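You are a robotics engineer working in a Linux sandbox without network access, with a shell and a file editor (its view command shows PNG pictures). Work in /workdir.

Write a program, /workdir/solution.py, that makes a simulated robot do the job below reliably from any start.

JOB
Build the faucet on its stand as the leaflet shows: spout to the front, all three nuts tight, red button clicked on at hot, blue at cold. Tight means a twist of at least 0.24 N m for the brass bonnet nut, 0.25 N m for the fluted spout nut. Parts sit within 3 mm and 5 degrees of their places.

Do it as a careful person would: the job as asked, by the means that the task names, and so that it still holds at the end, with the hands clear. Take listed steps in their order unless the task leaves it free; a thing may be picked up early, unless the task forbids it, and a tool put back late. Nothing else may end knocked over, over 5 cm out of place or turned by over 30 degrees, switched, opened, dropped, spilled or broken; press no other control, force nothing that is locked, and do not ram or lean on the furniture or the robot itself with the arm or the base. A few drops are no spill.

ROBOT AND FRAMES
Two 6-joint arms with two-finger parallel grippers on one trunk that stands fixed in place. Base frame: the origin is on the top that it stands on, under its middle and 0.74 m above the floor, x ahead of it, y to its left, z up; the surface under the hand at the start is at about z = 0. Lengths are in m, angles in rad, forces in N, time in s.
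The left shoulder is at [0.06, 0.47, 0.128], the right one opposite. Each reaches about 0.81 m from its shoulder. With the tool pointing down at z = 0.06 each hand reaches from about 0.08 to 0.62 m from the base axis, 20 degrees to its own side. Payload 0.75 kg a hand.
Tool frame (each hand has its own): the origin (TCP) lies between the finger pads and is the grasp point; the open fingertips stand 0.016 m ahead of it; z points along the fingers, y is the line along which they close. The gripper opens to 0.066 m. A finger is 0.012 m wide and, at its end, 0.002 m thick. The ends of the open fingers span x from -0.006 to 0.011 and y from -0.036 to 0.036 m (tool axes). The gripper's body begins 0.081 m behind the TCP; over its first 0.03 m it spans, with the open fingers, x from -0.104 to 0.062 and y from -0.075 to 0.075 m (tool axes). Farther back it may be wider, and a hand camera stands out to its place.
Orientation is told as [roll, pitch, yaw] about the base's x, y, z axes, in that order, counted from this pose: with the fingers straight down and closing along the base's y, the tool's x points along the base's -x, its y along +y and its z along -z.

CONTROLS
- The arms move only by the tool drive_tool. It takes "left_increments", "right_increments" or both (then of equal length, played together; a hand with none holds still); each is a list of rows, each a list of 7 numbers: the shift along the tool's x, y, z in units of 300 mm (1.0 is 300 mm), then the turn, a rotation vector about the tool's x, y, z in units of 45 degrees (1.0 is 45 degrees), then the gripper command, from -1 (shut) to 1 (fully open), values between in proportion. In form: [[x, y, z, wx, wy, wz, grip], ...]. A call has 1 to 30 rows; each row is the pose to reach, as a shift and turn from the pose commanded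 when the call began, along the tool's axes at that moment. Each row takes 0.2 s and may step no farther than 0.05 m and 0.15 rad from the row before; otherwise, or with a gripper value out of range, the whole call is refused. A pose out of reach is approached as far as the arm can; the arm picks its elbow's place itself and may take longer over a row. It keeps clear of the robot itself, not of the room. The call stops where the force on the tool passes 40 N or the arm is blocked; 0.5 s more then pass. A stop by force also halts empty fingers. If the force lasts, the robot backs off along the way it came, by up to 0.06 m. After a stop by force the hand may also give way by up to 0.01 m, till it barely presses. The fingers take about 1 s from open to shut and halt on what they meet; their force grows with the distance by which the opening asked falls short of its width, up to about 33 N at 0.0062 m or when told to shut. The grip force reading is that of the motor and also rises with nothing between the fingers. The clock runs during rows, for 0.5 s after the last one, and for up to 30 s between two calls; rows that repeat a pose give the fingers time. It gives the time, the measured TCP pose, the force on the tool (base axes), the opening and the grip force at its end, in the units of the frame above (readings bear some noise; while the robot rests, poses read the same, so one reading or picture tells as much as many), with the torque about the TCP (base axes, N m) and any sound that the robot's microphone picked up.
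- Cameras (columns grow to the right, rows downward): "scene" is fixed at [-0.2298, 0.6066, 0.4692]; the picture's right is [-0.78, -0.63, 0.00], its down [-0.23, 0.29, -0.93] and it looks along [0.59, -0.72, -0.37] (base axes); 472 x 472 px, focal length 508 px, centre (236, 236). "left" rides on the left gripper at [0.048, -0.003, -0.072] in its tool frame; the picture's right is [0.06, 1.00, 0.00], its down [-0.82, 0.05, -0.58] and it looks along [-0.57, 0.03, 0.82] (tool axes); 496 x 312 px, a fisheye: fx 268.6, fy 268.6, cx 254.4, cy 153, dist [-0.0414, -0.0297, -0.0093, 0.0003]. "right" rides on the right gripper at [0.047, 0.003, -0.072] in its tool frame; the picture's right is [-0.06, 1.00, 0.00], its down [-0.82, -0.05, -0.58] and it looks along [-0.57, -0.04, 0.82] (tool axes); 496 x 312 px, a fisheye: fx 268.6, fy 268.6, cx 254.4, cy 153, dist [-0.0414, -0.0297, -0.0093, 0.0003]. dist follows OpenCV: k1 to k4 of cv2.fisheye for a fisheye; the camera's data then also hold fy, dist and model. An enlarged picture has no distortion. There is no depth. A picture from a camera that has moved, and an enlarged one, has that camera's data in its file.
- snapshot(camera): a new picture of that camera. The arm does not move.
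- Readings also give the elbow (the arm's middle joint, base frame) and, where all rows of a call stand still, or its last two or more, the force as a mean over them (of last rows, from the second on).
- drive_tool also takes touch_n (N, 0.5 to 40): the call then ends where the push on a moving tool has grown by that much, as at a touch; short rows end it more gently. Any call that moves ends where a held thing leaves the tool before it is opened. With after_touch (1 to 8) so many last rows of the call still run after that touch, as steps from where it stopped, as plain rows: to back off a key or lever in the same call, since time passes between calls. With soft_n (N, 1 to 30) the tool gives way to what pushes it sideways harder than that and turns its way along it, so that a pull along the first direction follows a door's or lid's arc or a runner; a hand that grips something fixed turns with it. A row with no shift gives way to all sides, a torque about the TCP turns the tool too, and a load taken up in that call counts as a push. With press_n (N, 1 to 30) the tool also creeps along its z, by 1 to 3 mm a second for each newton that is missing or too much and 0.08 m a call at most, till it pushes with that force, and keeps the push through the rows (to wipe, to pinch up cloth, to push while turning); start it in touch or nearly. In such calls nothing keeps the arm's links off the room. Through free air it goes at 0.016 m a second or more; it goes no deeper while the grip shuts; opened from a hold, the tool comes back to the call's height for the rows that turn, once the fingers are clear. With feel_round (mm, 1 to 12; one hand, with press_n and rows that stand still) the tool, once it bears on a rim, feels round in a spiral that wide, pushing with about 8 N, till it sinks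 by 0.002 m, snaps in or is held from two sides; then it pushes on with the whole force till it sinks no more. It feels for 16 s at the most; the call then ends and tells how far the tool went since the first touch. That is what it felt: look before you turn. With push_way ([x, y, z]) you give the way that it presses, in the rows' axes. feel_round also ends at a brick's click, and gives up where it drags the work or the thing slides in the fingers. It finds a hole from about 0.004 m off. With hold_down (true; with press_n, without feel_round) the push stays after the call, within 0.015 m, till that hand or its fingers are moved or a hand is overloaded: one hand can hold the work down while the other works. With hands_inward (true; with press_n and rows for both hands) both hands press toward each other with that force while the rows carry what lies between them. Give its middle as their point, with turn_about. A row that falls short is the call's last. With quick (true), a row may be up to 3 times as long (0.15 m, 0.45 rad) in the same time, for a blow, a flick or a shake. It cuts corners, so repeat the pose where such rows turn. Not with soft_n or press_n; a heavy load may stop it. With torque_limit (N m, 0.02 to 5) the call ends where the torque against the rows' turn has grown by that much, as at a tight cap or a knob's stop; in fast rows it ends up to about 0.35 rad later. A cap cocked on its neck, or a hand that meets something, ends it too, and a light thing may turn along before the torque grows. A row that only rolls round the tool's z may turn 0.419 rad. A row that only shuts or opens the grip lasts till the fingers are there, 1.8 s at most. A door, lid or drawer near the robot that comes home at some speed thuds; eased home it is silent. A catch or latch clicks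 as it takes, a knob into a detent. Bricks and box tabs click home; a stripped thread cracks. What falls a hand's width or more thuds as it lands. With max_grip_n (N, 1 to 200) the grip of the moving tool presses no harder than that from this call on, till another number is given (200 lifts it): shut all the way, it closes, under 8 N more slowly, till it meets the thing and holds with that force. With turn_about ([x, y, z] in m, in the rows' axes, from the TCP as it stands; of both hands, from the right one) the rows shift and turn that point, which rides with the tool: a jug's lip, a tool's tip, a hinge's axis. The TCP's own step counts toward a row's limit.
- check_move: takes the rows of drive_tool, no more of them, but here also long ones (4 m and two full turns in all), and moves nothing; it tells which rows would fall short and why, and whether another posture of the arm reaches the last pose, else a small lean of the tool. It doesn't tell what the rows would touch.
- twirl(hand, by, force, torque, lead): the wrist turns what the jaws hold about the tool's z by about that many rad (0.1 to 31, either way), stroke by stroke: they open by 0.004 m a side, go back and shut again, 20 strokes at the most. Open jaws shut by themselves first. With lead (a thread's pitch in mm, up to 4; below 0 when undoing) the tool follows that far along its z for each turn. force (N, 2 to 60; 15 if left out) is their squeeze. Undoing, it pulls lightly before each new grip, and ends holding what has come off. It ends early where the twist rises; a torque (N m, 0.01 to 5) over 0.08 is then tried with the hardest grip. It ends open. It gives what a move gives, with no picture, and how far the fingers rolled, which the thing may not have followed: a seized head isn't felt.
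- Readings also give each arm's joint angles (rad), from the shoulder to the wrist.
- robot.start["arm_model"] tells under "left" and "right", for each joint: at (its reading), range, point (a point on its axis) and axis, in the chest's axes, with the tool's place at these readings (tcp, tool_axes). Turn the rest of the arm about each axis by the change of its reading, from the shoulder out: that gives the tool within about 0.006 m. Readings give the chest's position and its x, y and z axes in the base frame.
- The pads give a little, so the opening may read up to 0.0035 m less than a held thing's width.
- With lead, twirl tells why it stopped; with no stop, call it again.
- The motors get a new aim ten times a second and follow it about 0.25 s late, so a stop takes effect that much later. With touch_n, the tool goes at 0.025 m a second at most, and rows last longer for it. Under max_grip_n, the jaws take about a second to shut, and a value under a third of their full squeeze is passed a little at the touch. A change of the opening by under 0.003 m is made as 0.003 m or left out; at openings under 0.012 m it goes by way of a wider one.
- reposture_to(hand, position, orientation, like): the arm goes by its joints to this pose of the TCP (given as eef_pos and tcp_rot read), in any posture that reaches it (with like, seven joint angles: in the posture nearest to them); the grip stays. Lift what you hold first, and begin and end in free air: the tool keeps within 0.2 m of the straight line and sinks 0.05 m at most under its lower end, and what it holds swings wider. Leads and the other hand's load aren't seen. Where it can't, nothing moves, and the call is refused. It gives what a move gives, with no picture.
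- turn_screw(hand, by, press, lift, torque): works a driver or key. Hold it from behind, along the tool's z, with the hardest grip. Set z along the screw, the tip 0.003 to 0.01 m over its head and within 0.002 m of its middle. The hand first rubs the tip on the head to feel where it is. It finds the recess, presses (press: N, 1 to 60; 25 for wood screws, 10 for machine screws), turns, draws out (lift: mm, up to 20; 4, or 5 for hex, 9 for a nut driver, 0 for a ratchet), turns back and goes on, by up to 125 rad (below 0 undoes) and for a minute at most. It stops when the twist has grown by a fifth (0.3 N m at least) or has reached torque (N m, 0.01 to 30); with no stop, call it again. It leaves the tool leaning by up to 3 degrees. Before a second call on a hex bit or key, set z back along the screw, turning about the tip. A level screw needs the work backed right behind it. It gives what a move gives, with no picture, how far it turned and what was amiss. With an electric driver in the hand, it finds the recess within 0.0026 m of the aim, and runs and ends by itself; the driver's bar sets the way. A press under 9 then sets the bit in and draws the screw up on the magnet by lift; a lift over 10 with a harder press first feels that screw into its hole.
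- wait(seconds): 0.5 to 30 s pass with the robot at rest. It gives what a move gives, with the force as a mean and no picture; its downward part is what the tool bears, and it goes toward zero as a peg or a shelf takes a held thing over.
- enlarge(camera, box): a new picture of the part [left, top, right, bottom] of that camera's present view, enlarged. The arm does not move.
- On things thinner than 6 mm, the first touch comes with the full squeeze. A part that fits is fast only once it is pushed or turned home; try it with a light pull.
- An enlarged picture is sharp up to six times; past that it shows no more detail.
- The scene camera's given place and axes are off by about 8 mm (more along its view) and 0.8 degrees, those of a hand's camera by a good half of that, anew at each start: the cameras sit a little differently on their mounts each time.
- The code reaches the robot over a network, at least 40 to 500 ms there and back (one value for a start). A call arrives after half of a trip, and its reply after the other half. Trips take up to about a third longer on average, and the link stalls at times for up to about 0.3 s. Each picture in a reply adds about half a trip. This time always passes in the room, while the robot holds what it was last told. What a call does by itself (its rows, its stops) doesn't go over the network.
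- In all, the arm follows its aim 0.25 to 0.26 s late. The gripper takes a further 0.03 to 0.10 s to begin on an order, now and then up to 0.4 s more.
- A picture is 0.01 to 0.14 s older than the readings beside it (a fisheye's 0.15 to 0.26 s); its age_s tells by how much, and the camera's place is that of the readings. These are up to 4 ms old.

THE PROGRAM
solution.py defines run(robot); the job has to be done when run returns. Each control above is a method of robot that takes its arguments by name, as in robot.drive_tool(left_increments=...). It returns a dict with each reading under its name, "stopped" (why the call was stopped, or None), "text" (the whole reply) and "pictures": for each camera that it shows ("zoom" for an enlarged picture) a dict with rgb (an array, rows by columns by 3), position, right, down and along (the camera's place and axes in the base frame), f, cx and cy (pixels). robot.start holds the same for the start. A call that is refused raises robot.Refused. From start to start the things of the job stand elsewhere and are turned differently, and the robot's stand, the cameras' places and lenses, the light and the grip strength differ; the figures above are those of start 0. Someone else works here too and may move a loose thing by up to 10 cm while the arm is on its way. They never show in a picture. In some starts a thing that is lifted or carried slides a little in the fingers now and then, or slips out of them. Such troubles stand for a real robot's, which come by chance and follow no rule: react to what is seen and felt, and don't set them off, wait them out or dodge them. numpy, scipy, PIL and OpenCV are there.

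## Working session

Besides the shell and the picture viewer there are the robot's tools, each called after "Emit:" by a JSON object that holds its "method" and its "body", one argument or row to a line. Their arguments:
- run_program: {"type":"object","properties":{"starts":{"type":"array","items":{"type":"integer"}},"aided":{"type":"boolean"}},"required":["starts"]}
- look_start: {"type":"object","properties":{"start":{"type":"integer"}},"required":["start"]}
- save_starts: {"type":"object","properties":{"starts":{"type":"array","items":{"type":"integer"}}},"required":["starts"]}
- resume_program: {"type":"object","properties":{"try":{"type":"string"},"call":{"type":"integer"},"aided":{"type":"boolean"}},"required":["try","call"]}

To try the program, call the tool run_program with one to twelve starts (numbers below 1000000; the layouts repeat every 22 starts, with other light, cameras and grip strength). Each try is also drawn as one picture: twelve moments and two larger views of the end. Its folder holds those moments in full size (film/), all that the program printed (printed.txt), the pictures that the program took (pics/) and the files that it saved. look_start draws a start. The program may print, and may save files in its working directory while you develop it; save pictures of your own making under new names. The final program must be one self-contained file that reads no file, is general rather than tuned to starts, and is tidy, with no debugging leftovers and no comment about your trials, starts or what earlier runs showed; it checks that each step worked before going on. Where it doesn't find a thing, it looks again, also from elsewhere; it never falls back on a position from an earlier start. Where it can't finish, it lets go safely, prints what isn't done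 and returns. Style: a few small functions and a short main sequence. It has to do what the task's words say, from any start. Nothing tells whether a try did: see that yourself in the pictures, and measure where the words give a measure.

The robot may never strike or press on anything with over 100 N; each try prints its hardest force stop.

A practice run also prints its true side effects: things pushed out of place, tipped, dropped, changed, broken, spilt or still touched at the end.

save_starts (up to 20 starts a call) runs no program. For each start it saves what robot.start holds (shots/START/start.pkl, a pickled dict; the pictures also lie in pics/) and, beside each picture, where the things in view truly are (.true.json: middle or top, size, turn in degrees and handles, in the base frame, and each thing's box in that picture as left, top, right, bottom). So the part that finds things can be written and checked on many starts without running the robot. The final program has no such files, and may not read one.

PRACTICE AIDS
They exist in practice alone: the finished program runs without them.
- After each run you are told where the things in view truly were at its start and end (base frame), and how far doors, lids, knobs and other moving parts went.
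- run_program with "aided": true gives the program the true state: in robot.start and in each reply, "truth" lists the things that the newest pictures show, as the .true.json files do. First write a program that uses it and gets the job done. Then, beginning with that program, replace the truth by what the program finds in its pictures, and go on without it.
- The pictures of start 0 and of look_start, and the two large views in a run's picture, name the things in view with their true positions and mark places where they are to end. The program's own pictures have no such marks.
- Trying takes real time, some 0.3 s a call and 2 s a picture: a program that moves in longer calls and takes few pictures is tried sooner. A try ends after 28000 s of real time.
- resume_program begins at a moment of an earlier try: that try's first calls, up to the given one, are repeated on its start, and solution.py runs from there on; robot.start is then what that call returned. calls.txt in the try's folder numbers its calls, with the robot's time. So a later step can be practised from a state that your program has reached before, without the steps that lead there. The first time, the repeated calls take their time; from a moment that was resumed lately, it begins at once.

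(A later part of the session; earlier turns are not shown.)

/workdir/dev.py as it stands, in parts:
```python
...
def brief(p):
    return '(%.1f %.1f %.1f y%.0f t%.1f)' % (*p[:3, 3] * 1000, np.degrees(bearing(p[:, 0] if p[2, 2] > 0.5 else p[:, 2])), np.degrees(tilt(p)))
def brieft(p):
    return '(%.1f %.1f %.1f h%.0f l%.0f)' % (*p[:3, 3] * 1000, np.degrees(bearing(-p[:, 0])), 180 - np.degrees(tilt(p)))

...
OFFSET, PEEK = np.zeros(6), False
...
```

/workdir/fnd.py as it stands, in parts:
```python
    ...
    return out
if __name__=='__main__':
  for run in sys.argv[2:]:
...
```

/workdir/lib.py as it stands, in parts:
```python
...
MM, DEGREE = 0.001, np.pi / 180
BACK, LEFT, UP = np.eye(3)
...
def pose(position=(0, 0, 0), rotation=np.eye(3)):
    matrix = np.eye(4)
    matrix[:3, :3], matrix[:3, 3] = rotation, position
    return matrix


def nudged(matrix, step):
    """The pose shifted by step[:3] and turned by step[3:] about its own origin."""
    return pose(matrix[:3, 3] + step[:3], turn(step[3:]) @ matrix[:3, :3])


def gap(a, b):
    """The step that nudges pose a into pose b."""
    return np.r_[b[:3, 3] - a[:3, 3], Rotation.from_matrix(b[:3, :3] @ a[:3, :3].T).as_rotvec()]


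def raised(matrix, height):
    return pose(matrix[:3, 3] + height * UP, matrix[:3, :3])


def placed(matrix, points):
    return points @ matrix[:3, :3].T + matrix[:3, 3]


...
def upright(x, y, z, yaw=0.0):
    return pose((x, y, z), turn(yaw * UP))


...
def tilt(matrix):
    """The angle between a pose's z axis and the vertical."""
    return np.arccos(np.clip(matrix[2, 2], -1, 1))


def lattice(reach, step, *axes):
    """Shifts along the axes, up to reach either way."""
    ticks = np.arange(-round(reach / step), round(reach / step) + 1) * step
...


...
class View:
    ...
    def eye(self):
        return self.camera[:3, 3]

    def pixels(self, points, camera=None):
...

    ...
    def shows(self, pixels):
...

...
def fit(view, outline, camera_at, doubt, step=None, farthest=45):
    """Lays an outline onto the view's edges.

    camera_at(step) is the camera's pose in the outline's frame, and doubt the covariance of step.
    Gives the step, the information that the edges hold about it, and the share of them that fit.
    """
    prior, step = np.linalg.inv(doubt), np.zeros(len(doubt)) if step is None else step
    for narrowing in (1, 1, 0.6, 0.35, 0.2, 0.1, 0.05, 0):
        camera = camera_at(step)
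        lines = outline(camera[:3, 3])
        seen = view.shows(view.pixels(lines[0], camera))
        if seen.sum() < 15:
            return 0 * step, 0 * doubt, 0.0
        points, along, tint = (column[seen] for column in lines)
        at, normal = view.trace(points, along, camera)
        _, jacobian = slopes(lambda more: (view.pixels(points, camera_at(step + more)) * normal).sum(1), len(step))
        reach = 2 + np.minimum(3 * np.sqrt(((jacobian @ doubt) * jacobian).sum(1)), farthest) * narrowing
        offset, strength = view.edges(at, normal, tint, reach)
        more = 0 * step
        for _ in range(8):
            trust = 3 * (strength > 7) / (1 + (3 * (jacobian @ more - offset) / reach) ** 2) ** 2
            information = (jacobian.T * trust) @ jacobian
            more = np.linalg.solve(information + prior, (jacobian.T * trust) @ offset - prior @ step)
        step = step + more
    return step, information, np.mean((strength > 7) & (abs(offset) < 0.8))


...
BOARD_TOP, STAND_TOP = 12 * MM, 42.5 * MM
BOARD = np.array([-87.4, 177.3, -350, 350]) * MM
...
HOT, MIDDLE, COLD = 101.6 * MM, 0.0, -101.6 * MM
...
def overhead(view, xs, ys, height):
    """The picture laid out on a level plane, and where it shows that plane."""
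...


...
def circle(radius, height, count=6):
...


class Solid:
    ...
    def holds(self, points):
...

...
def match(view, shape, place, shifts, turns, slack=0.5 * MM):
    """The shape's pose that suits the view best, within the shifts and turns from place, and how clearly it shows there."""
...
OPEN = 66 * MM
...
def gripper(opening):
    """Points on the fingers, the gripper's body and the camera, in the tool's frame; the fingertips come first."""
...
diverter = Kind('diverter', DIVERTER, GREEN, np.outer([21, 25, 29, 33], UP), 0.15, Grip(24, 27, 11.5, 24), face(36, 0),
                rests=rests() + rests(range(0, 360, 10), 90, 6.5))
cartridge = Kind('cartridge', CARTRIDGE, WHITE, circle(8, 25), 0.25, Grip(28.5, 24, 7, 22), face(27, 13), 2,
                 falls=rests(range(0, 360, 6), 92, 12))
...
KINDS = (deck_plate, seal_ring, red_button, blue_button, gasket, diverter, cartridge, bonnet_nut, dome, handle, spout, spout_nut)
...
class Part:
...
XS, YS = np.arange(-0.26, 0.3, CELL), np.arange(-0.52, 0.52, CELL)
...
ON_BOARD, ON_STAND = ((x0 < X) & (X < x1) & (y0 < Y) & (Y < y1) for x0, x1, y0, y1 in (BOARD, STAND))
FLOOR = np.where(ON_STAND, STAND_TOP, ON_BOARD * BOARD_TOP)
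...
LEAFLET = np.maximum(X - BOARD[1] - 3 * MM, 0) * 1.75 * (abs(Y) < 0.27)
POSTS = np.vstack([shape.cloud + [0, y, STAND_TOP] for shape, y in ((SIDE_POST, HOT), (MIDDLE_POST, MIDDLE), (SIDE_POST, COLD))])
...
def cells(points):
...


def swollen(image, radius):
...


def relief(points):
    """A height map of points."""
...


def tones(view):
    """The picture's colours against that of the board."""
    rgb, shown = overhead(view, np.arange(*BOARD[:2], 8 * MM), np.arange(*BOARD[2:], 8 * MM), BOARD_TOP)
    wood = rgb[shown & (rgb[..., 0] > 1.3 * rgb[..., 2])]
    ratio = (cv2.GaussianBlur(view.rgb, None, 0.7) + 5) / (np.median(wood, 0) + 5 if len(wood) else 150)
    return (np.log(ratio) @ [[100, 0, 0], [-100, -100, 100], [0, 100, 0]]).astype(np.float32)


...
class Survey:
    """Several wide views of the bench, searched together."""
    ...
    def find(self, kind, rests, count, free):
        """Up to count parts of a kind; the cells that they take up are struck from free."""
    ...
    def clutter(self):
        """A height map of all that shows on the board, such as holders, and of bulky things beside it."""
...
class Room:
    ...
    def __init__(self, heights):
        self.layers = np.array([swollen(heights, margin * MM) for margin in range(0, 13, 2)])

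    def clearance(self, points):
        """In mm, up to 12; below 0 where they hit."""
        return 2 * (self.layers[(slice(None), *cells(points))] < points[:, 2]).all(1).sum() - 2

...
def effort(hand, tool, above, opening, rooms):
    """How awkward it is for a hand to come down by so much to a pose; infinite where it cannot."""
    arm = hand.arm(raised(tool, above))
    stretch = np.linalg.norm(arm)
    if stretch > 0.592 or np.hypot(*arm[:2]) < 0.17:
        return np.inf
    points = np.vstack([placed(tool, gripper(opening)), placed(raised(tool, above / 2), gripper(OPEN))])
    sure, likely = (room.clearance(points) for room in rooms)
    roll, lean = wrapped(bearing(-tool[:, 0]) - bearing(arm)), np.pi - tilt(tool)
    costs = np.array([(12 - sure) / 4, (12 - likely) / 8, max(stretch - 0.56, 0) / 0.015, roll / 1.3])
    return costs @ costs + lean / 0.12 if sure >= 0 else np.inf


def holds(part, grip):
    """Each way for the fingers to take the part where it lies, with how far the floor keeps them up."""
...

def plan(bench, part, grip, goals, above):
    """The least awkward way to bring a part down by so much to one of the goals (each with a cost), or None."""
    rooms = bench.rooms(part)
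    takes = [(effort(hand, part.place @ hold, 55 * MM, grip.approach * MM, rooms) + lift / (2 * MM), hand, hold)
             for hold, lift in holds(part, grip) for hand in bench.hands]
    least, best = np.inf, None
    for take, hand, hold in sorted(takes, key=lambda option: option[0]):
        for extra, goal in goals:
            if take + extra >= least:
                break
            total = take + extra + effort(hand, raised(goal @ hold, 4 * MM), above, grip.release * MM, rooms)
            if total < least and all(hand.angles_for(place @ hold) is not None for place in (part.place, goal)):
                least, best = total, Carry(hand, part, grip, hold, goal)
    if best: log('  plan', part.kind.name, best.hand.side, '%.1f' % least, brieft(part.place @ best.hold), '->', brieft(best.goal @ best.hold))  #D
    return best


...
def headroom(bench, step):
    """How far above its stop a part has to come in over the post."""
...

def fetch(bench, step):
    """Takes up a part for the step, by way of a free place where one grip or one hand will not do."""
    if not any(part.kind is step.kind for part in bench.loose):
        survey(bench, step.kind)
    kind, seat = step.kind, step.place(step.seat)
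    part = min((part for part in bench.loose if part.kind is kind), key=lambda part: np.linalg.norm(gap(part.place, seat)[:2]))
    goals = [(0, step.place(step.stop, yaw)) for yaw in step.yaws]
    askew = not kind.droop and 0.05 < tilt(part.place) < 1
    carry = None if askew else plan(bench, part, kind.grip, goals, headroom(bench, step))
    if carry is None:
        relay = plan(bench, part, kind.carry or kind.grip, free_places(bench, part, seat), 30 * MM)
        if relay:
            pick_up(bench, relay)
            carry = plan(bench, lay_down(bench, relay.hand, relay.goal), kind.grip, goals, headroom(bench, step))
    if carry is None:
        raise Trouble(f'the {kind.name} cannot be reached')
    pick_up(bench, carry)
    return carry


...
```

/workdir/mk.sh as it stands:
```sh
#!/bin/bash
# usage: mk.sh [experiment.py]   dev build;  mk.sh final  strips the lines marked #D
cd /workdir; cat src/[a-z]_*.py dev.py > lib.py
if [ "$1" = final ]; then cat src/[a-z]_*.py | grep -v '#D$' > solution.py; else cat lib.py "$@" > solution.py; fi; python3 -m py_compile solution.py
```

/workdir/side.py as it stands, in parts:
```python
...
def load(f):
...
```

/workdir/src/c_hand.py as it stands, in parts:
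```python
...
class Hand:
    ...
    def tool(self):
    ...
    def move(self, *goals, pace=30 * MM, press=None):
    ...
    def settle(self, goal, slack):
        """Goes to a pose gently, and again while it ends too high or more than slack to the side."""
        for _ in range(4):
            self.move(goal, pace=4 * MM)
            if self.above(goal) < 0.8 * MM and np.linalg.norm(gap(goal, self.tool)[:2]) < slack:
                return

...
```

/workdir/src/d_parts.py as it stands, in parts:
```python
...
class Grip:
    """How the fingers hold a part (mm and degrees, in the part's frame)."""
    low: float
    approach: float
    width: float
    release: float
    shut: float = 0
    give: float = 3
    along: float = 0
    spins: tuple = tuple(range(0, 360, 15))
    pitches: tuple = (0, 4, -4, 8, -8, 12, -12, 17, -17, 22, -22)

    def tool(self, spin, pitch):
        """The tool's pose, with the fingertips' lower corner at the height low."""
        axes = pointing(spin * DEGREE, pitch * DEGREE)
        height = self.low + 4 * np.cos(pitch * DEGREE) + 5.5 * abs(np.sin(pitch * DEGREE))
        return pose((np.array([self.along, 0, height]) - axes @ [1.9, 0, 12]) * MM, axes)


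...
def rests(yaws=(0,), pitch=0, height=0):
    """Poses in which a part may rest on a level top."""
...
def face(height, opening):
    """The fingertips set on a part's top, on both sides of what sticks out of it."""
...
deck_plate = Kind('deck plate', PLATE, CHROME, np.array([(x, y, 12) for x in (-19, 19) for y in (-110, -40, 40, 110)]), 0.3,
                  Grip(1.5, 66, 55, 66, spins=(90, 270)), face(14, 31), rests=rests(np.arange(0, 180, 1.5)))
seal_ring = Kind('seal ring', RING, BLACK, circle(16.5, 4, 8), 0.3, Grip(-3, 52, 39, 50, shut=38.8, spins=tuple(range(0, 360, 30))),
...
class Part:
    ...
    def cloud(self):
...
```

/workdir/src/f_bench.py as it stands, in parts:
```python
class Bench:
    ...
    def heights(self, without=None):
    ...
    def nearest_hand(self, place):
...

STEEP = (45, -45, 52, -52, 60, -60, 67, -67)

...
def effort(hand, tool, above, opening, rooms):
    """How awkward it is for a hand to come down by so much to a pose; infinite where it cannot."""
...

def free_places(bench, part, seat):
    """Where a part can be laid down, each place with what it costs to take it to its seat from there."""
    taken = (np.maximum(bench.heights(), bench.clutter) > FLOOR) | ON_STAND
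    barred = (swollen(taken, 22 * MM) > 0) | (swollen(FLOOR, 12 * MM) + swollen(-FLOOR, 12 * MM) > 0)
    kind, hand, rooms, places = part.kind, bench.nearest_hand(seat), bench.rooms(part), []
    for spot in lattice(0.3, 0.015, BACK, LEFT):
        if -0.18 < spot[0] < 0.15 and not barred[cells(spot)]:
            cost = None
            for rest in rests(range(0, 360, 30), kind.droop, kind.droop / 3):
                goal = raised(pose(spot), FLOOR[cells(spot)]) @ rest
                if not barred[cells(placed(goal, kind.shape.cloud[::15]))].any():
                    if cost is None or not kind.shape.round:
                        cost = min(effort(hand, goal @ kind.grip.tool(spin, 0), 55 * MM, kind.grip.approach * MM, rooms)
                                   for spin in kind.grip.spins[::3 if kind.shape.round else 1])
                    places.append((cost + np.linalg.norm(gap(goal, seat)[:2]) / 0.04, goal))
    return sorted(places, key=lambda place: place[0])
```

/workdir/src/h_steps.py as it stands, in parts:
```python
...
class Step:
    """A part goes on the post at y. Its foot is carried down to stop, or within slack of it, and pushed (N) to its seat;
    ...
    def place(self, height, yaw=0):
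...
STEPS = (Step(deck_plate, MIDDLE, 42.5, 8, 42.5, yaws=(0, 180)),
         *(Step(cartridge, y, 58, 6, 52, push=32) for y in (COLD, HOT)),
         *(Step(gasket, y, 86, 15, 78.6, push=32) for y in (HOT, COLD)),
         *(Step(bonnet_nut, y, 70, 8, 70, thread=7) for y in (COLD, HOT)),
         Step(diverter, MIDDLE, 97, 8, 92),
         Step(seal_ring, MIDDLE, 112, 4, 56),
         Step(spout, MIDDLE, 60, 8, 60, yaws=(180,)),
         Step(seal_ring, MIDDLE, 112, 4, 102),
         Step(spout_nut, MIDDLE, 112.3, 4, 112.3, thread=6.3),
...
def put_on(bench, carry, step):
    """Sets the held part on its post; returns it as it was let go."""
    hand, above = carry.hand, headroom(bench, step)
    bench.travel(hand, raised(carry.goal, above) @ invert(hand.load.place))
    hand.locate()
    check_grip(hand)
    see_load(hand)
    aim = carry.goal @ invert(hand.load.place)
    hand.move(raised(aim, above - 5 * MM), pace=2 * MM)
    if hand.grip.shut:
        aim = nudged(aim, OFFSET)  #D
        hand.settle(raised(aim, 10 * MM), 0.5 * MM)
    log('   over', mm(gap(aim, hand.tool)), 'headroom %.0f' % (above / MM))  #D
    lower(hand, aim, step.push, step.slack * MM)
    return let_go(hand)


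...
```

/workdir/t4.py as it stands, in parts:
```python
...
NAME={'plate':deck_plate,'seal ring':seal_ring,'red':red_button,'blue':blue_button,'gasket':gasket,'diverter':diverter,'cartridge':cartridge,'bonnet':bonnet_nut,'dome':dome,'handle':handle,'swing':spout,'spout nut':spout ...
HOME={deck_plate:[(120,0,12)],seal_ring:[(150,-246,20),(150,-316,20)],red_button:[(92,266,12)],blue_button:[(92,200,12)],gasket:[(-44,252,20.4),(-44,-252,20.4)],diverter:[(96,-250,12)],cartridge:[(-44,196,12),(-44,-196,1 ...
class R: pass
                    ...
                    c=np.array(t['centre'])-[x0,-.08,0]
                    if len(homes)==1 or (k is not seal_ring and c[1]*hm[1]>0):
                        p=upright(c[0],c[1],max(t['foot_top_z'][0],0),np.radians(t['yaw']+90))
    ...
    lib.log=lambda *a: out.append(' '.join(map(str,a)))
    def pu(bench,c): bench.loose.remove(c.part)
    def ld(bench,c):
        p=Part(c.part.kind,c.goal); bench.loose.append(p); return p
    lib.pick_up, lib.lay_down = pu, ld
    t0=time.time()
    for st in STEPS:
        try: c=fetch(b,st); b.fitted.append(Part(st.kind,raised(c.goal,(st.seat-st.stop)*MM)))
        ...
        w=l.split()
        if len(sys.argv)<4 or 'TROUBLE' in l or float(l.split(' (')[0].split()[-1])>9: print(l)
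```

View /workdir/v/a.png

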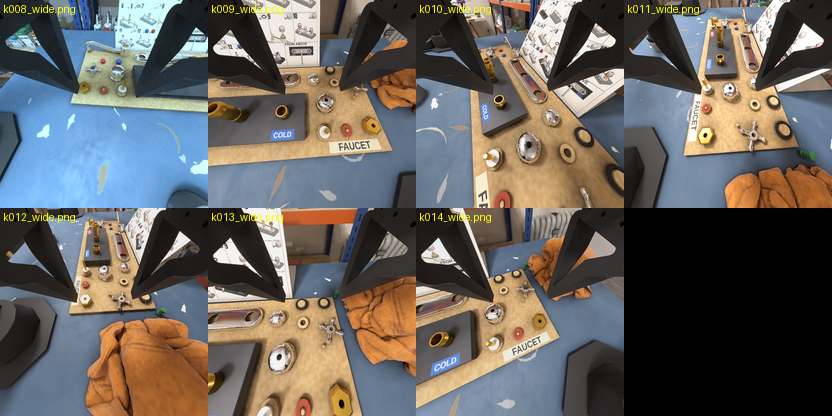

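```bash
cd /workdir && cat side.py | head -30; ./sh.sh 057_start34 4 0.5 'k00[1-8]_wide'; cat > t6.py <<'P'
from side import *
from lib import *
import glob
for run in sys.argv[1:]:
    run=glob.glob('runs/'+run)[0]
    for f in sorted(glob.glob(run+'/k*_wide.png'))[:14]:
        v=load(f)[0]; t=tones(v); out=[]
        if v.eye[1]<0: continue
        rgb, shown = overhead(v, np.arange(*BOARD[:2], 8 * MM), np.arange(*BOARD[2:], 8 * MM), BOARD_TOP)
        wood = rgb[shown & (rgb[..., 0] > 1.3 * rgb[..., 2])]
        for name,p in (('gask',circle(8.5,2.5)*MM+[-.044,.252,.0204]),('cart',circle(8,25)*MM+[-.044,.196,.012])):
            px=v.pixels(p); ok=v.shows(px); x,y=np.clip(px.round().astype(int),0,np.array(v.clear.shape[::-1])-1).T
            if ok.any(): out+= [name,np.median(t[y,x][ok],0).round(),np.median(v.rgb[y,x][ok],0)]
        print(f[-14:],len(wood),shown.sum(),np.median(wood,0),np.median(rgb[shown],0).round(),*out)
P
python3 t6.py 057_start34 057_start32
```

```text
import sys, pickle, numpy as np, cv2
import lib
def load(f):
    d=pickle.load(open(f.replace('.png','.pkl'),'rb')); im=cv2.imread(f)[...,::-1]
    v=lib.View(dict(rgb=im,f=d['f'],cx=d['centre'][0]+.5,cy=d['centre'][1]+.5),d['camera'])
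    v.clear=np.unpackbits(d['clear'])[:im.shape[0]*im.shape[1]].reshape(im.shape[:2])
    return v,d
def side(f,half,z0,z1,P=None,size=490):
    v,d=load(f); P=d['P'] if P is None else np.array(P)*1e-3
    out=lib.unit((P-v.eye)*[1,1,0]); right=np.cross(out,lib.UP)
    s=size/max(2*half,z1-z0)
    u=(np.arange(size)-size/2)/s; z=z1-np.arange(size)/s
    pts=P*[1,1,0]+u[None,:,None]*1e-3*right+z[:,None,None]*1e-3*lib.UP
    im=np.ascontiguousarray(v.colours(v.pixels(pts)).astype(np.uint8)[...,::-1]); g=im.copy()
    for k in range(-100,200,5):
        c=(0,255,255) if k%10==0 else (255,255,255)
        x=int(round(size/2+k*s)); y=int(round((z1-k)*s))
        cv2.line(g,(x,0),(x,size),c,1); cv2.line(g,(0,y),(size,y),c,1)
    im=cv2.addWeighted(im,.7,g,.3,0)
    for k in range(-100,200,10):
        cv2.putText(im,str(k),(2,int((z1-k)*s)-2),0,.4,(0,255,0)); cv2.putText(im,str(k),(int(size/2+k*s)+2,size-4),0,.4,(0,255,0))
    cv2.putText(im,f.split('/')[-1],(200,12),0,.45,(0,255,0))
    return im
def grid(ims,cols,out):
    while len(ims)%cols: ims.append(np.zeros_like(ims[0]))
    cv2.imwrite(out,np.vstack([np.hstack(ims[i:i+cols]) for i in range(0,len(ims),cols)]))
7 pictures
/k002_wide.png 137 1476 [116.3  101.23  68.56] [128. 132. 110.] gask [33. 30.  1.] [167.5 103.   96. ] cart [-32.  37.  87.] [212. 255. 255.]
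/k003_wide.png 208 2335 [114.38  92.72  63.72] [133. 143. 124.] gask [25. 27. 13.] [169. 107.  98.] cart [-36.  35.  95.] [213.5 254.5 251. ]
/k004_wide.png 242 2871 [116.38 103.6   56.71] [140. 153. 135.] gask [33. 47.  5.] [172.  109.5 101. ] cart [-32.  59.  81.] [193.  241.5 253. ]
/k005_wide.png 263 2870 [128.66 114.03  58.98] [150. 166. 149.] gask [28. 53.  3.] [177.  117.  106.5] cart [-30.  62.  76.] [203.  251.5 254. ]
/k006_wide.png 45 1066 [131.34 117.95  91.76] [171. 184. 154.] gask [35. 15.  2.] [191. 119. 108.]
/k007_wide.png 107 1158 [143.86 116.51  92.46] [162. 168. 141.] gask [24. 14.  0.] [183.  116.5 106. ] cart [-37.  22.  75.] [211.  252.  252.5]
/k008_wide.png 75 1151 [124.75 104.5   75.79] [157. 166. 140.] gask [ 29.  22. -28.] [127.5  77.5  70.5] cart [-34.  35.  64.] [169.  203.5 217.5]
/k001_wide.png 1022 1522 [145.49 115.8   78.88] [129. 102.  74.] gask [ 50.  14. -40.] [162.5  76.   60. ] cart [-18.  31.  58.] [228.5 212.  200.5]
/k002_wide.png 1649 2377 [151.76 122.83  86.  ] [136. 116.  89.] gask [ 52.  11. -39.] [174.  82.  64.] cart [-16.  28.  53.] [227.5 217.5 205. ]
/k003_wide.png 1916 2882 [158.94 131.08  91.76] [143. 124.  96.] gask [ 53.  11. -48.] [167.  79.  62.] cart [-14.  28.  48.] [230.  220.5 208.5]
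/k004_wide.png 1915 2882 [159.62 131.61  92.31] [144. 126.  98.] gask [ 50.   9. -48.] [165.   79.5  61.5] cart [-13.  26.  39.] [209. 199. 185.]
/k005_wide.png 833 1069 [163.85 133.43  92.59] [157. 131.  93.] gask [ 53.  10. -48.] [173.  81.  61.]
/k006_wide.png 959 1203 [167.05 133.89  93.41] [160. 128.  91.] gask [ 51.  12. -45.] [177.   83.5  66. ] cart [-18.  29.  54.] [243.5 234.5 221.5]
/k007_wide.png 1023 1198 [157.62 127.13  87.6 ] [152. 124.  88.] gask [ 51.  12. -78.] [121.   55.5  43. ] cart [-15.  26.  13.] [159.5 143.  130. ]
```

View /workdir/v/a.png

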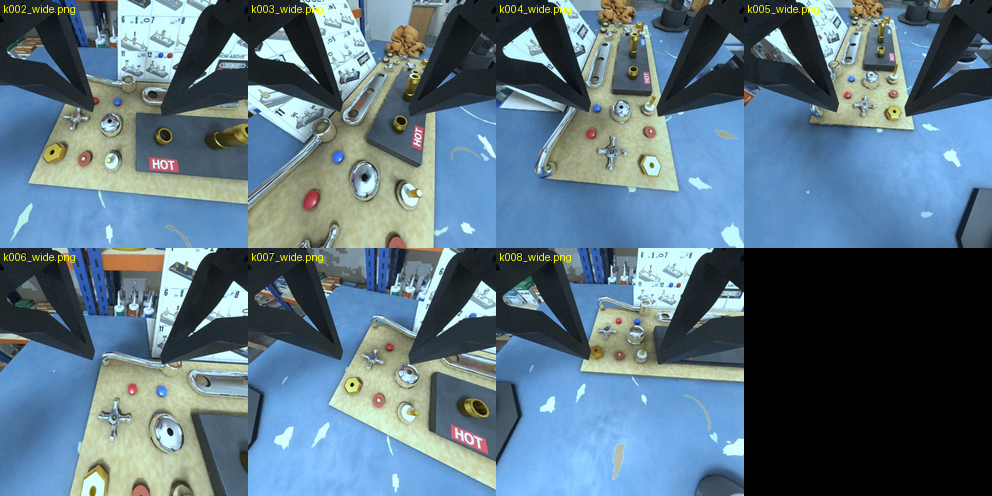

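```bash
cd /workdir && python3 - <<'P'
def sub(path, old, new):
    s = open(path).read(); assert s.count(old) == 1, (path, old, s.count(old)); open(path, 'w').write(s.replace(old, new))
sub('src/e_scene.py', """    rgb, shown = overhead(view, np.arange(*BOARD[:2], 8 * MM), np.arange(*BOARD[2:], 8 * MM), BOARD_TOP)
    wood = rgb[shown & (rgb[..., 0] > 1.3 * rgb[..., 2])]
    ratio = (cv2.GaussianBlur(view.rgb, None, 0.7) + 5) / (np.median(wood, 0) + 5 if len(wood) else 150)
""", """    rgb, shown = overhead(view, XS, YS, BOARD_TOP)
    wood = rgb[shown & ON_BOARD & (swollen(ON_STAND, 20 * MM) == 0)] + 5
    warmth = wood[:, 0] / wood[:, 2]
    ratio = (cv2.GaussianBlur(view.rgb, None, 0.7) + 5) / (np.median(wood[warmth >= np.percentile(warmth, 25)], 0) if len(wood) else 150)
""")
P
./mk.sh; cat > t7.py <<'P'
from side import *
from lib import *
import glob, lib
from multiprocessing import Pool
def one(run):
    out=[]; lib.log=lambda *a: out.append(' '.join(map(str,a)))
    fs=sorted(glob.glob(run+'/k*_wide.png'))[:14]
    if len(fs)<14: return None
    S=Survey([load(f)[0] for f in fs])
    free=(LEAFLET==0)&(swollen(relief(POSTS),2*MM)==0); parts=[]; notes=[]
    for k in KINDS:
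        del out[:]; p=S.find(k,k.rests,k.count,free); parts+=p
        cs=[float(l.split(' (')[0].split()[-1]) for l in out]
        if len(p)<k.count: notes.append('MISSING '+k.name)
        elif min(cs[:k.count])<1.25*k.clarity: notes.append('weak %s %.2f/%.2f'%(k.name,min(cs[:k.count]),k.clarity))
        if len(cs)>k.count and cs[-1]>0.8*cs[-2]: notes.append('close '+' '.join(out[-1].split()[1:])+' vs %.2f'%cs[-2])
    del out[:]; S.find(cartridge,cartridge.falls,1,free)
    if out: notes.append('fall '+' '.join(out[0].split()[2:]))
    S.clutter()
    return run[5:], len(parts), notes
if __name__=='__main__':
    runs=sorted(r for a in sys.argv[1:] for r in glob.glob('runs/'+a+'*'))
    with Pool(2) as P:
        for r in P.imap(one,runs):
            if r: print(*r)
P
nproc; time python3 t7.py 051 056 057
```

```text
2
051_start1 18 []
051_start10 18 []
051_start11 18 []
051_start12 18 []
051_start2 18 []
051_start3 18 []
051_start4 18 []
051_start5 18 []
051_start6 18 []
051_start7 18 []
051_start8 18 []
051_start9 18 []
056_start24 18 []
056_start25 18 []
056_start26 18 []
056_start27 18 []
056_start28 18 []
056_start29 18 []
056_start30 18 []
056_start31 18 []
057_start32 18 []
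057_start33 18 []
057_start34 18 []
057_start36 18 []
057_start37 18 []
057_start38 18 []
057_start39 18 ['weak spout nut 0.35/0.28']
057_start40 18 []
057_start41 18 []
057_start42 18 []
real	8m11.065s
user	16m2.937s
sys	0m2.579s
```

```bash
cd /workdir && python3 - <<'P'
def sub(path, old, new):
    s = open(path).read(); assert s.count(old) == 1, (path, old, s.count(old)); open(path, 'w').write(s.replace(old, new))
sub('t4.py', """    def ld(bench,c):
        p=Part(c.part.kind,c.goal); bench.loose.append(p); return p""", """    def ld(bench,hand,goal):
        p=Part(last[0],goal); bench.loose.append(p); return p""")
sub('t4.py', "def pu(bench,c): bench.loose.remove(c.part)", "last=[0]\n    def pu(bench,c): bench.loose.remove(c.part); last[0]=c.part.kind")
P
python3 - <<'P'
import json,glob
for f in sorted(glob.glob('/workdir/shots/13/pics/*.true.json')):
    for t in json.load(open(f))['things']:
        if 'diverter' in t['name']: print(t)
P
time python3 t4.py 13 | cut -c1-150
```

```text
{'name': 'spray diverter', 'centre': [0.423, -0.356, 0.018], 'size': [0.013, 0.013, 0.036], 'yaw': -124.0, 'tilt': 90, 'foot_top_z': [0.009, 0.028], 'box': [12, 84, 20, 105]}
{'name': 'spray diverter', 'centre': [0.423, -0.356, 0.018], 'size': [0.013, 0.013, 0.036], 'yaw': -124.0, 'tilt': 90, 'foot_top_z': [0.009, 0.028], 'box': [153, 73, 173, 102]}
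{'name': 'spray diverter', 'centre': [0.423, -0.356, 0.018], 'size': [0.013, 0.013, 0.036], 'yaw': -124.0, 'tilt': 90, 'foot_top_z': [0.009, 0.028], 'box': [265, 229, 276, 240]}
settled (-100.0 249.0 2.1 y-176 t11.6) 13 [-0.005, 0.03]
13 11.7s
  plan deck plate right 0.5 (120.0 1.9 29.5 h90 l0) -> (0.0 1.9 60.0 h90 l0)
  plan cartridge right 0.0 (-41.7 -193.7 56.5 h45 l0) -> (1.3 -100.3 102.5 h45 l0)
  plan cartridge left 0.0 (-42.0 193.4 56.5 h-60 l0) -> (0.9 100.0 102.5 h-60 l0)
  plan gasket left 0.1 (-41.4 251.0 34.0 h-30 l0) -> (0.9 100.0 100.0 h-60 l0)
  plan gasket right 0.0 (-41.4 -251.0 34.0 h30 l0) -> (1.3 -100.3 100.0 h45 l0)
  plan bonnet nut right 0.1 (-35.1 -315.0 34.0 h-0 l0) -> (1.3 -100.3 92.0 h45 l0)
  plan bonnet nut left 0.0 (-53.8 320.5 34.0 h-52 l0) -> (0.9 100.0 92.0 h-60 l0)
  TROUBLE the diverter cannot be reached
  plan seal ring right 2.1 (150.0 -244.1 33.0 h90 l0) -> (1.0 1.6 125.0 h60 l0)
  plan spout left 6.7 (149.0 225.1 43.6 h-90 l5) -> (-148.4 49.2 26.6 h-60 l3)
  plan spout right 2.2 (-123.0 9.0 51.3 h30 l11) -> (0.0 1.9 108.5 h90 l0)
  plan seal ring right 0.9 (150.9 -317.6 33.0 h-60 l0) -> (0.9 1.6 125.0 h60 l0)
  plan spout nut right 0.1 (111.8 -179.5 36.0 h15 l0) -> (0.9 1.6 136.3 h60 l0)
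  plan dome right 0.0 (28.6 -207.0 38.0 h30 l0) -> (1.3 -100.3 82.0 h45 l0)
  plan dome left 0.0 (28.0 206.4 38.0 h-60 l0) -> (0.9 100.0 82.0 h-60 l0)
  plan handle left 7.0 (-101.7 246.9 27.2 h-41 l7) -> (3.2 207.4 36.9 h-45 l8)
  plan handle left 0.1 (1.3 208.7 33.0 h-45 l0) -> (1.3 100.3 115.0 h-45 l0)
  plan handle right 0.1 (41.3 -296.7 33.0 h45 l0) -> (1.3 -100.3 115.0 h45 l0)
  plan red button left 0.0 (94.3 263.7 31.0 h-45 l0) -> (1.0 100.0 134.3 h-60 l0)
  plan blue button left 6.9 (93.0 198.4 31.0 h-60 l0) -> (-135.0 133.1 19.0 h-90 l0)
  plan blue button right 0.0 (-134.5 136.8 19.0 h75 l0) -> (1.3 -100.3 134.3 h45 l0)
real	0m12.080s
user	0m12.140s
sys	0m0.134s
```

```bash
cd /workdir && cat shots/*/pics/*.true.json | grep -o '"name": "[^"]*"' | sort | uniq -c; ls -d runs/*/ | wc -l; for k in cartridge gasket bonnetnut diverter spout_ spoutnut deckplate sealring; do echo $k $(ls runs/0[45]*/k*held${k%_}.png 2>/dev/null | wc -l); done; df -h /workdir | tail -1
```

```text
    180 "name": "brass bonnet nut"
     90 "name": "chrome deck plate"
    180 "name": "chrome dome"
    180 "name": "cross handle"
    180 "name": "fiber gasket"
     90 "name": "red index button"
    180 "name": "spout seal ring"
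     90 "name": "spray diverter"
     90 "name": "swing spout"
    180 "name": "valve cartridge"
116
cartridge 7
gasket 5
bonnetnut 5
diverter 23
spout_ 9
spoutnut 5
deckplate 25
sealring 75
/dev/vda        252G  5.1G   77G   7% /
```

```bash
cd /workdir && python3 - <<'P'
def sub(path, old, new):
    s = open(path).read(); assert s.count(old) == 1, (path, old, s.count(old)); open(path, 'w').write(s.replace(old, new))
# free places, also for lying parts
s = open('src/f_bench.py').read()
s = s[:s.index('def free_places')] + '''def free_places(bench, part, seat):
    """Where a part can be laid down, each place with what it costs to take it to its seat from there."""
    taken = (np.maximum(bench.heights(), bench.clutter) > FLOOR) | ON_STAND
    barred = (swollen(taken, 22 * MM) > 0) | (swollen(FLOOR, 12 * MM) + swollen(-FLOOR, 12 * MM) > 0)
    kind, hand, rooms, places = part.kind, bench.nearest_hand(seat), bench.rooms(part), []
    ways, tools = rests(range(0, 360, 30), kind.droop, kind.droop / 3), [kind.grip.tool(spin, 0) for spin in kind.grip.spins[::3] + kind.grip.spins[-1:]]
    if tilt(part.place) > 1:
        ways, tools = (kind.rests + kind.falls)[1::4], [kind.grip.tool(0, 52), kind.grip.tool(180, -52)]
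    for spot in lattice(0.3, 0.015, BACK, LEFT):
        if -0.18 < spot[0] < 0.15 and not barred[cells(spot)]:
            cost = None
            for rest in ways:
                goal = raised(pose(spot), FLOOR[cells(spot)]) @ rest
                if not barred[cells(placed(goal, kind.shape.cloud[::15]))].any():
                    if cost is None or not kind.shape.round or tilt(rest) > 1:
                        cost = min(effort(hand, raised(goal @ tool, 4 * MM), 55 * MM, kind.grip.approach * MM, rooms) for tool in tools)
                    places.append((cost + np.linalg.norm(gap(goal, seat)[:2]) / 0.04, goal))
    return sorted(places, key=lambda place: place[0])
'''
s = s.replace("STEEP = (45, -45, 52, -52, 60, -60, 67, -67)", "STEEP = (45, -45, 52, -52, 60, -60, 67, -67, 80, -80, 90, -90)")
open('src/f_bench.py', 'w').write(s)
# the plate can also be taken by the wall of its middle hole
sub('src/d_parts.py', "    along: float = 0\n", "    along: float = 0\n    aside: float = 0\n")
sub('src/d_parts.py', "axes @ [1.9, 0, 12]", "axes @ [1.9, self.aside, 12]")
sub('src/d_parts.py', "face(14, 31), rests=rests(np.arange(0, 180, 1.5)))", "face(14, 31), rests=rests(np.arange(0, 180, 1.5)),\n                  carry=Grip(2.5, 26, 14, 26, aside=21, spins=(90, 270)))")
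sub('src/h_steps.py', "Step(seal_ring, MIDDLE, 112, 4, 56)", "Step(seal_ring, MIDDLE, 117.5, 4, 56)")
sub('src/h_steps.py', "Step(seal_ring, MIDDLE, 112, 4, 102)", "Step(seal_ring, MIDDLE, 117.5, 4, 102)")
sub('src/h_steps.py', """        aim = nudged(aim, OFFSET)  #D
        hand.settle(raised(aim, 10 * MM), 0.5 * MM)""", """        hand.settle(raised(aim, 6 * MM), 0.5 * MM)""")
sub('src/c_hand.py', """        for _ in range(4):
            self.move(goal, pace=4 * MM)""", """        for _ in range(8):
            self.move(goal, pace=4 * MM)""")
P
./mk.sh; time python3 t4.py 13 | cut -c1-150 | grep -E 'diverter|button|spout|s$'; cat > t8.py <<'P'
import sys; sys.argv=['t4.py','19']
src=open('t4.py').read().replace("deck_plate:[(120,0,12)]","deck_plate:[PL]").replace("for st in STEPS:","for st in STEPS[:1]:").replace("if len(homes)==1 or","if k is deck_plate: continue\n                    if len(homes)==1 or")
for PL in ((96,20,12),(88,0,12),(148,30,12),(105,-10,12)): exec(src)
P
python3 t8.py
```

```text
13 10.8s
  TROUBLE the diverter cannot be reached
  plan spout left 6.7 (149.0 225.1 43.6 h-90 l5) -> (-148.4 49.2 26.6 h-60 l3)
  plan spout right 2.2 (-123.0 9.0 51.3 h30 l11) -> (0.0 1.9 108.5 h90 l0)
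  plan spout nut right 0.1 (111.8 -179.5 36.0 h15 l0) -> (0.9 1.6 136.3 h60 l0)
  plan red button left 0.0 (94.3 263.7 31.0 h-45 l0) -> (1.0 100.0 134.3 h-60 l0)
  plan blue button left 6.7 (93.0 198.4 31.0 h-60 l0) -> (-120.0 133.1 19.0 h-90 l0)
  plan blue button right 0.3 (-120.0 136.9 19.0 h90 l0) -> (1.3 -100.3 134.3 h45 l0)
19 0.4s
  plan deck plate right 4.1 (117.0 21.9 30.5 h90 l0) -> (-129.0 1.9 18.5 h90 l0)
  plan deck plate right 0.2 (-150.0 1.9 17.5 h90 l0) -> (0.0 1.9 60.0 h90 l0)
19 0.4s
  plan deck plate right 4.1 (109.0 1.9 30.5 h90 l0) -> (-129.0 1.9 18.5 h90 l0)
  plan deck plate right 0.2 (-150.0 1.9 17.5 h90 l0) -> (0.0 1.9 60.0 h90 l0)
19 0.0s
  plan deck plate right 10.7 (148.0 31.1 30.0 h90 l4) -> (0.0 1.1 60.5 h90 l4)
19 0.0s
  plan deck plate right 8.3 (105.0 -8.1 29.5 h90 l0) -> (0.0 1.9 60.0 h90 l0)
real	0m11.306s
user	0m11.308s
sys	0m0.150s
```

```bash
cd /workdir && cat > t8.py <<'P'
import sys; sys.argv=['t4.py','13']
src=open('t4.py').read().replace("for st in STEPS:","for st in STEPS[:7]:").replace("if len(sys.argv)<4 or","if 0 and")
exec(src)
part=next(p for p in b.loose if p.kind is diverter); print(brief(part.place), (part.cloud().mean(0)*1000).round()); rooms=b.rooms(part); h=b.hands[0]
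for hold,lift in holds(part,diverter.grip):
    tool=part.place@hold
    pts=np.vstack([placed(tool, gripper(27*MM)), placed(raised(tool, 55*MM / 2), gripper(OPEN))])
    bad=pts[rooms[0].layers[0][cells(pts)]>=pts[:,2]]
    print(brieft(tool),'%.1f'%(lift/MM),'%.1f'%effort(h,tool,55*MM,27*MM,rooms), (bad.mean(0)*1000).round() if len(bad) else '', len(bad))
fp=free_places(b,part,STEPS[7].place(92)); print(len(fp),[(round(c,1),brief(p)) for c,p in fp[:3]])
P
python3 t8.py | head -60
```

```text
settled (-100.0 249.0 2.1 y-176 t11.6) 13 [-0.005, 0.03]
13 0.7s
(150.0 -286.0 18.5 y150 t90.0) [ 135. -277.   18.]
(114.9 -265.7 27.3 h150 l45) 1.7 inf [  35. -199.   24.] 41
(114.9 -265.7 11.4 h150 l135) 0.0 inf [  71. -239.  -28.] 1416
(117.2 -267.1 8.7 h-30 l135) 0.0 inf [  78. -244.  -39.] 1475
(117.2 -267.1 30.1 h-30 l45) 1.8 inf [  72. -229.   31.] 19
(115.6 -266.2 28.3 h150 l38) 1.5 inf [  65. -210.   30.] 19
(115.6 -266.2 10.2 h150 l142) 0.0 inf [  74. -242.  -32.] 1523
(118.2 -267.7 7.9 h-30 l142) 0.0 inf [  85. -248.  -43.] 1522
(118.2 -267.7 30.7 h-30 l38) 1.6 inf [ 107. -245.   24.] 10
(116.7 -266.8 29.1 h150 l30) 1.1 inf [ 135. -258.   19.] 8
(116.7 -266.8 9.1 h150 l150) 0.0 inf [  82. -246.  -38.] 1566
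(119.6 -268.4 7.2 h-30 l150) 0.0 inf [  94. -253.  -47.] 1557
(119.6 -268.4 31.1 h-30 l30) 1.2 inf [ 135. -258.   20.] 7
(117.9 -267.5 29.6 h150 l23) 0.7 inf [ 136. -258.   20.] 9
(117.9 -267.5 8.2 h150 l157) 0.0 inf [  89. -250.  -42.] 1593
(120.9 -269.2 6.7 h-30 l157) 0.0 inf [ 103. -258.  -50.] 1576
(120.9 -269.2 31.1 h-30 l23) 0.8 inf [ 135. -258.   20.] 9
(120.5 -269.0 30.0 h150 l10) 0.0 inf [ 137. -259.   19.] 9
(120.5 -269.0 7.0 h150 l170) 0.0 inf [ 104. -259.  -49.] 1608
(123.7 -270.8 6.4 h-30 l170) 0.0 inf [ 119. -268.  -52.] 1599
(123.7 -270.8 30.6 h-30 l10) 0.0 inf [ 136. -258.   19.] 8
(122.8 -270.3 30.5 h150 l0) 0.0 inf [ 137. -258.   18.] 9
(122.8 -270.3 6.5 h150 l180) 0.0 inf [ 117. -267.  -51.] 1615
(126.1 -272.2 6.5 h-30 l180) 0.0 inf [ 132. -275.  -52.] 1613
(126.1 -272.2 30.5 h-30 l0) 0.0 inf [ 160. -260.   37.] 10
2145 [(np.float64(8.2), '(-105.0 0.0 6.5 y-120 t90.0)'), (np.float64(8.2), '(-105.0 -15.0 6.5 y-120 t90.0)'), (np.float64(8.3), '(-105.0 15.0 6.5 y-120 t90.0)')]
```

```bash
cd /workdir && cat > t8.py <<'P'
import sys; sys.argv=['t4.py','13']
src=open('t4.py').read().replace("for st in STEPS:","for st in STEPS[:7]:").replace("if len(sys.argv)<4 or","if 0 and")
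exec(src)
part=next(p for p in b.loose if p.kind is diverter); h=b.hands[0]
for dx,dy in ((0,0),(1,1),(-1,1)):
  part.place=upright(.150+dx*MM,-.286+dy*MM,.012)@rests((150,),90,6.5)[0]; rooms=b.rooms(part)
  for ap,aside,low in ((17,0,24),(16.5,0,28),(27,5,24),(27,-5,24),(24,-4,28),(24,4,28)):
    g=replace(diverter.grip,approach=ap,aside=aside,low=low); o=[]
    for hold,lift in holds(part,g):
        tool=part.place@hold; e=effort(h,tool,55*MM,ap*MM,rooms)
        if e<99: o.append('%s %.0f'%(brieft(tool).split(' ',3)[3],e))
    print(dx,dy,ap,aside,low,o)
P
python3 t8.py | cut -c1-200
```

```text
settled (-100.0 249.0 2.1 y-176 t11.6) 13 [-0.005, 0.03]
13 0.7s
0 0 17 0 24 ['h150 l30) 15', 'h-30 l30) 13', 'h150 l23) 17', 'h-30 l23) 15', 'h-30 l10) 13']
0 0 16.5 0 28 ['h150 l30) 15', 'h-30 l30) 16', 'h150 l23) 14', 'h-30 l23) 12', 'h150 l10) 16', 'h-30 l10) 13', 'h150 l0) 11']
0 0 27 5 24 ['h-30 l30) 13', 'h-30 l23) 15', 'h-30 l10) 13']
0 0 27 -5 24 ['h150 l30) 15', 'h150 l23) 17']
0 0 24 -4 28 ['h150 l30) 15', 'h150 l23) 14', 'h150 l10) 16', 'h150 l0) 11']
0 0 24 4 28 ['h-30 l30) 16', 'h-30 l23) 12', 'h-30 l10) 10']
1 1 17 0 24 []
1 1 16.5 0 28 ['h150 l30) 15', 'h-30 l30) 16', 'h-30 l23) 15', 'h150 l10) 16', 'h-30 l10) 13']
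1 1 27 5 24 []
1 1 27 -5 24 []
1 1 24 -4 28 ['h150 l30) 15', 'h150 l23) 17', 'h150 l10) 16']
1 1 24 4 28 ['h-30 l30) 16', 'h-30 l23) 15', 'h-30 l10) 13']
-1 1 17 0 24 ['h150 l30) 18', 'h-30 l30) 16', 'h-30 l23) 15', 'h150 l10) 16', 'h-30 l10) 13']
-1 1 16.5 0 28 ['h150 l30) 12', 'h150 l23) 17', 'h-30 l23) 12', 'h150 l10) 12', 'h-30 l10) 10', 'h150 l0) 14']
-1 1 27 5 24 ['h-30 l30) 16', 'h-30 l23) 15', 'h-30 l10) 13']
-1 1 27 -5 24 ['h150 l30) 18', 'h150 l10) 16']
-1 1 24 -4 28 ['h150 l30) 12', 'h150 l23) 14', 'h150 l10) 12', 'h150 l0) 14']
-1 1 24 4 28 ['h-30 l23) 12', 'h-30 l10) 10']
```

```bash
cd /workdir && python3 - <<'P'
def sub(path, old, new):
    s = open(path).read(); assert s.count(old) == 1, (path, old, s.count(old)); open(path, 'w').write(s.replace(old, new))
sub('src/e_scene.py', """        self.layers = np.array([swollen(heights, margin * MM) for margin in range(0, 13, 2)])""",
"""        self.layers = np.array([-swollen(-heights, 2 * MM), *(swollen(heights, margin * MM) for margin in range(0, 13, 2))])""")
sub('src/e_scene.py', '''"""In mm, up to 12; below 0 where they hit."""''', '''"""In mm, up to 12; -2 where they graze it and -4 where they hit it."""''')
sub('src/e_scene.py', ".all(1).sum() - 2", ".all(1).sum() - 4")
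sub('src/f_bench.py', "    return costs @ costs + lean / 0.12 if sure >= 0 else np.inf", "    return costs @ costs + lean / 0.12 + GRAZING * (sure < 0) if sure > -4 else np.inf")
sub('src/f_bench.py', "STEEP = (", "GRAZING = 100\nSTEEP = (")
sub('src/f_bench.py', "def plan(bench, part, grip, goals, above):", "def plan(bench, part, grip, goals, above, least=np.inf):")
sub('src/f_bench.py', "    least, best = np.inf, None\n", "    best = None\n")
sub('src/h_steps.py', "None if askew else plan(bench, part, kind.grip, goals, headroom(bench, step))", "None if askew else plan(bench, part, kind.grip, goals, headroom(bench, step), GRAZING)")
sub('src/d_parts.py', "rests=rests() + rests(range(0, 360, 10), 90, 6.5))", "rests=rests() + rests(range(0, 360, 10), 90, 6.5), carry=Grip(28, 17.5, 11.5, 20))")
P
./mk.sh; python3 t4.py 13 | cut -c1-150 | grep -E 'diverter|s$'; cat > t9.py <<'P'
from side import *
from lib import *
import glob, random
random.seed(1); rng=np.random.default_rng(0)
SL=(lattice(MM,0.5*MM,BACK,LEFT)[:,None]-np.arange(2,13)[:,None]*MM*UP).reshape(-1,3)
for kind in KINDS:
    fs=sorted(glob.glob('runs/0[45]*/k*held%s.png'%kind.name.replace(' ','')))
    fs=[f for f in fs if load(f)[1]['place'][2,3]>0.07 and tilt(load(f)[1]['place'])<0.1]; random.shuffle(fs)
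    for dz in (0,3,6.5):
        o=[]
        for f in fs[:5]:
            v,d=load(f); true=d['place']; shape=kind.shape
            place=nudged(true,np.r_[rng.normal(0,.5*MM,2),dz*MM,0,0,0])
            turns = np.zeros((1, 3)) if shape.round else lattice(6*MM / shape.size, MM / shape.size, UP)
            a=match(v,shape,place,lattice(3*MM,.5*MM,BACK,LEFT),turns); b=match(v,shape,place,SL,turns)
            g=gap(true,b[0])[:3]*1000; ga=gap(true,a[0])[:3]*1000
            o.append('%.2f/%.2f[%.1f|%.1f %.1f]'%(a[1],b[1],np.hypot(*ga[:2]),np.hypot(*g[:2]),g[2]))
        if o: print(kind.name,dz,*o)
P
python3 t9.py
```

```text
13 11.6s
  plan diverter right 22.9 (120.3 -268.8 30.6 h-30 l10) -> (-122.2 -29.7 18.6 h60 l10)
  plan diverter right 13.6 (-120.2 -26.3 18.6 h60 l10) -> (11.7 -3.1 127.3 h-15 l80)
deck plate 0 0.54/0.55[0.0|1.0 -0.9] 0.54/0.55[0.0|0.6 1.0] 0.66/0.59[0.0|1.5 1.3] 0.56/0.59[0.0|2.9 2.5] 0.59/0.62[0.0|0.7 1.1]
deck plate 3 0.44/0.55[3.5|0.9 -0.8] 0.34/0.55[1.8|0.6 1.1] 0.57/0.59[3.2|1.6 1.4] 0.59/0.59[3.4|3.1 2.7] 0.61/0.62[2.0|0.7 1.1]
deck plate 6.5 0.16/0.55[2.0|0.9 -0.8] 0.25/0.55[3.3|0.7 1.1] 0.18/0.59[2.9|1.6 1.4] 0.16/0.59[1.4|3.1 2.7] 0.30/0.62[3.4|0.7 1.2]
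seal ring 0 0.29/0.29[0.4|0.6 -0.5] 0.31/0.31[0.0|0.7 -0.7] 0.28/0.28[0.0|0.1 -0.3] 0.34/0.35[0.0|1.3 -1.7] 0.30/0.30[0.0|0.1 -0.2]
seal ring 3 0.19/0.29[2.4|0.6 -0.5] 0.23/0.31[2.7|0.7 -0.7] 0.22/0.29[2.5|0.1 -0.3] 0.27/0.35[2.6|1.3 -1.7] 0.23/0.30[2.8|0.0 -0.2]
seal ring 6.5 0.11/0.29[1.7|0.6 -0.5] 0.15/0.31[2.7|0.7 -0.7] 0.21/0.28[5.0|0.1 -0.3] 0.10/0.35[1.7|1.3 -1.7] 0.12/0.30[1.7|0.0 -0.2]
gasket 0 0.20/0.20[0.0|0.2 -0.4] 0.29/0.29[0.0|0.1 0.1] 0.27/0.27[0.0|0.0 -0.0] 0.22/0.22[0.0|0.1 -0.3] 0.20/0.21[0.0|0.1 -0.3]
gasket 3 0.13/0.20[1.5|0.2 -0.3] 0.23/0.29[1.1|0.1 0.1] 0.21/0.27[1.1|0.0 0.0] 0.15/0.22[1.7|0.1 -0.3] 0.14/0.21[1.4|0.1 -0.3]
gasket 6.5 0.08/0.20[3.0|0.2 -0.4] 0.16/0.29[2.3|0.1 0.1] 0.15/0.27[2.4|0.0 -0.0] 0.10/0.22[2.1|0.1 -0.3] 0.08/0.21[2.9|0.1 -0.3]
diverter 0 0.24/0.24[0.0|0.0 -0.0] 0.23/0.23[0.0|0.0 0.0] 0.22/0.21[0.0|0.2 0.7] 0.23/0.22[0.0|0.2 0.9] 0.24/0.23[0.0|0.4 1.1]
diverter 3 0.18/0.24[1.1|0.0 0.0] 0.20/0.23[1.7|0.0 0.1] 0.16/0.21[1.0|0.3 0.8] 0.17/0.22[0.8|0.3 1.0] 0.19/0.23[1.0|0.4 1.2]
diverter 6.5 0.13/0.24[2.3|0.0 0.0] 0.12/0.23[2.5|0.5 1.2] 0.13/0.21[2.2|0.3 0.8] 0.15/0.22[1.8|0.3 1.0] 0.14/0.23[2.2|0.4 1.2]
cartridge 0 0.36/0.40[0.0|0.5 -1.2] 0.24/0.25[0.0|1.2 -2.3] 0.37/0.39[0.0|0.6 -1.9] 0.34/0.32[0.0|0.7 -2.6] 0.34/0.39[0.0|0.7 -1.9]
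cartridge 3 0.35/0.40[1.2|0.3 -0.7] 0.20/0.23[0.3|0.2 0.2] 0.36/0.38[1.0|0.6 -1.7] 0.22/0.34[1.5|0.0 0.0] 0.34/0.34[1.1|0.9 2.4]
cartridge 6.5 0.27/0.36[1.3|0.9 2.3] 0.17/0.23[1.3|0.2 0.2] 0.28/0.39[2.3|0.6 -1.9] 0.26/0.34[0.9|0.0 0.0] 0.26/0.34[1.2|0.9 2.4]
bonnet nut 0 0.23/0.24[0.0|1.2 -1.7] 0.23/0.25[0.0|1.3 -1.9] 0.30/0.35[0.0|1.4 -3.1] 0.24/0.32[0.0|1.6 -2.5] 0.23/0.25[0.0|0.9 -0.7]
bonnet nut 3 0.14/0.24[0.6|1.2 -1.7] 0.14/0.25[0.6|1.3 -1.9] 0.18/0.35[0.2|1.4 -3.1] 0.13/0.32[0.5|1.6 -2.5] 0.14/0.25[0.6|0.9 -0.7]
bonnet nut 6.5 0.08/0.23[0.1|0.6 -1.1] 0.08/0.25[0.1|1.3 -1.9] 0.14/0.35[1.0|1.4 -3.1] 0.10/0.32[2.4|1.6 -2.5] 0.08/0.25[0.2|0.9 -0.7]
spout 0 0.47/0.48[0.4|0.1 -0.3] 0.52/0.52[0.0|0.1 0.0] 0.43/0.43[0.0|0.0 0.2] 0.45/0.45[0.1|0.1 0.0] 0.49/0.49[0.1|0.1 0.1]
spout 3 0.34/0.48[0.9|0.1 -0.3] 0.33/0.52[0.4|0.1 0.0] 0.32/0.41[0.9|0.1 0.2] 0.29/0.45[0.2|0.0 0.1] 0.34/0.49[0.7|0.1 0.1]
spout 6.5 0.26/0.48[0.2|0.1 -0.2] 0.26/0.52[1.1|0.1 0.0] 0.28/0.41[0.0|0.0 0.2] 0.29/0.45[0.5|0.1 0.0] 0.31/0.49[0.9|0.1 0.1]
spout nut 0 0.31/0.31[0.0|0.3 -0.5] 0.31/0.33[0.0|0.2 -0.7] 0.33/0.33[0.0|0.1 0.3] 0.33/0.34[0.0|0.2 -0.4] 0.34/0.35[0.0|0.2 -0.3]
spout nut 3 0.24/0.31[2.7|0.2 -0.4] 0.20/0.33[0.4|0.2 -0.7] 0.21/0.33[0.8|0.1 0.3] 0.17/0.34[1.3|0.1 -0.4] 0.20/0.35[1.2|0.2 -0.3]
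spout nut 6.5 0.15/0.31[2.0|0.3 -0.5] 0.17/0.33[1.2|0.2 -0.7] 0.17/0.33[2.2|0.1 0.3] 0.10/0.34[0.8|0.1 -0.4] 0.13/0.35[2.4|0.2 -0.3]
```

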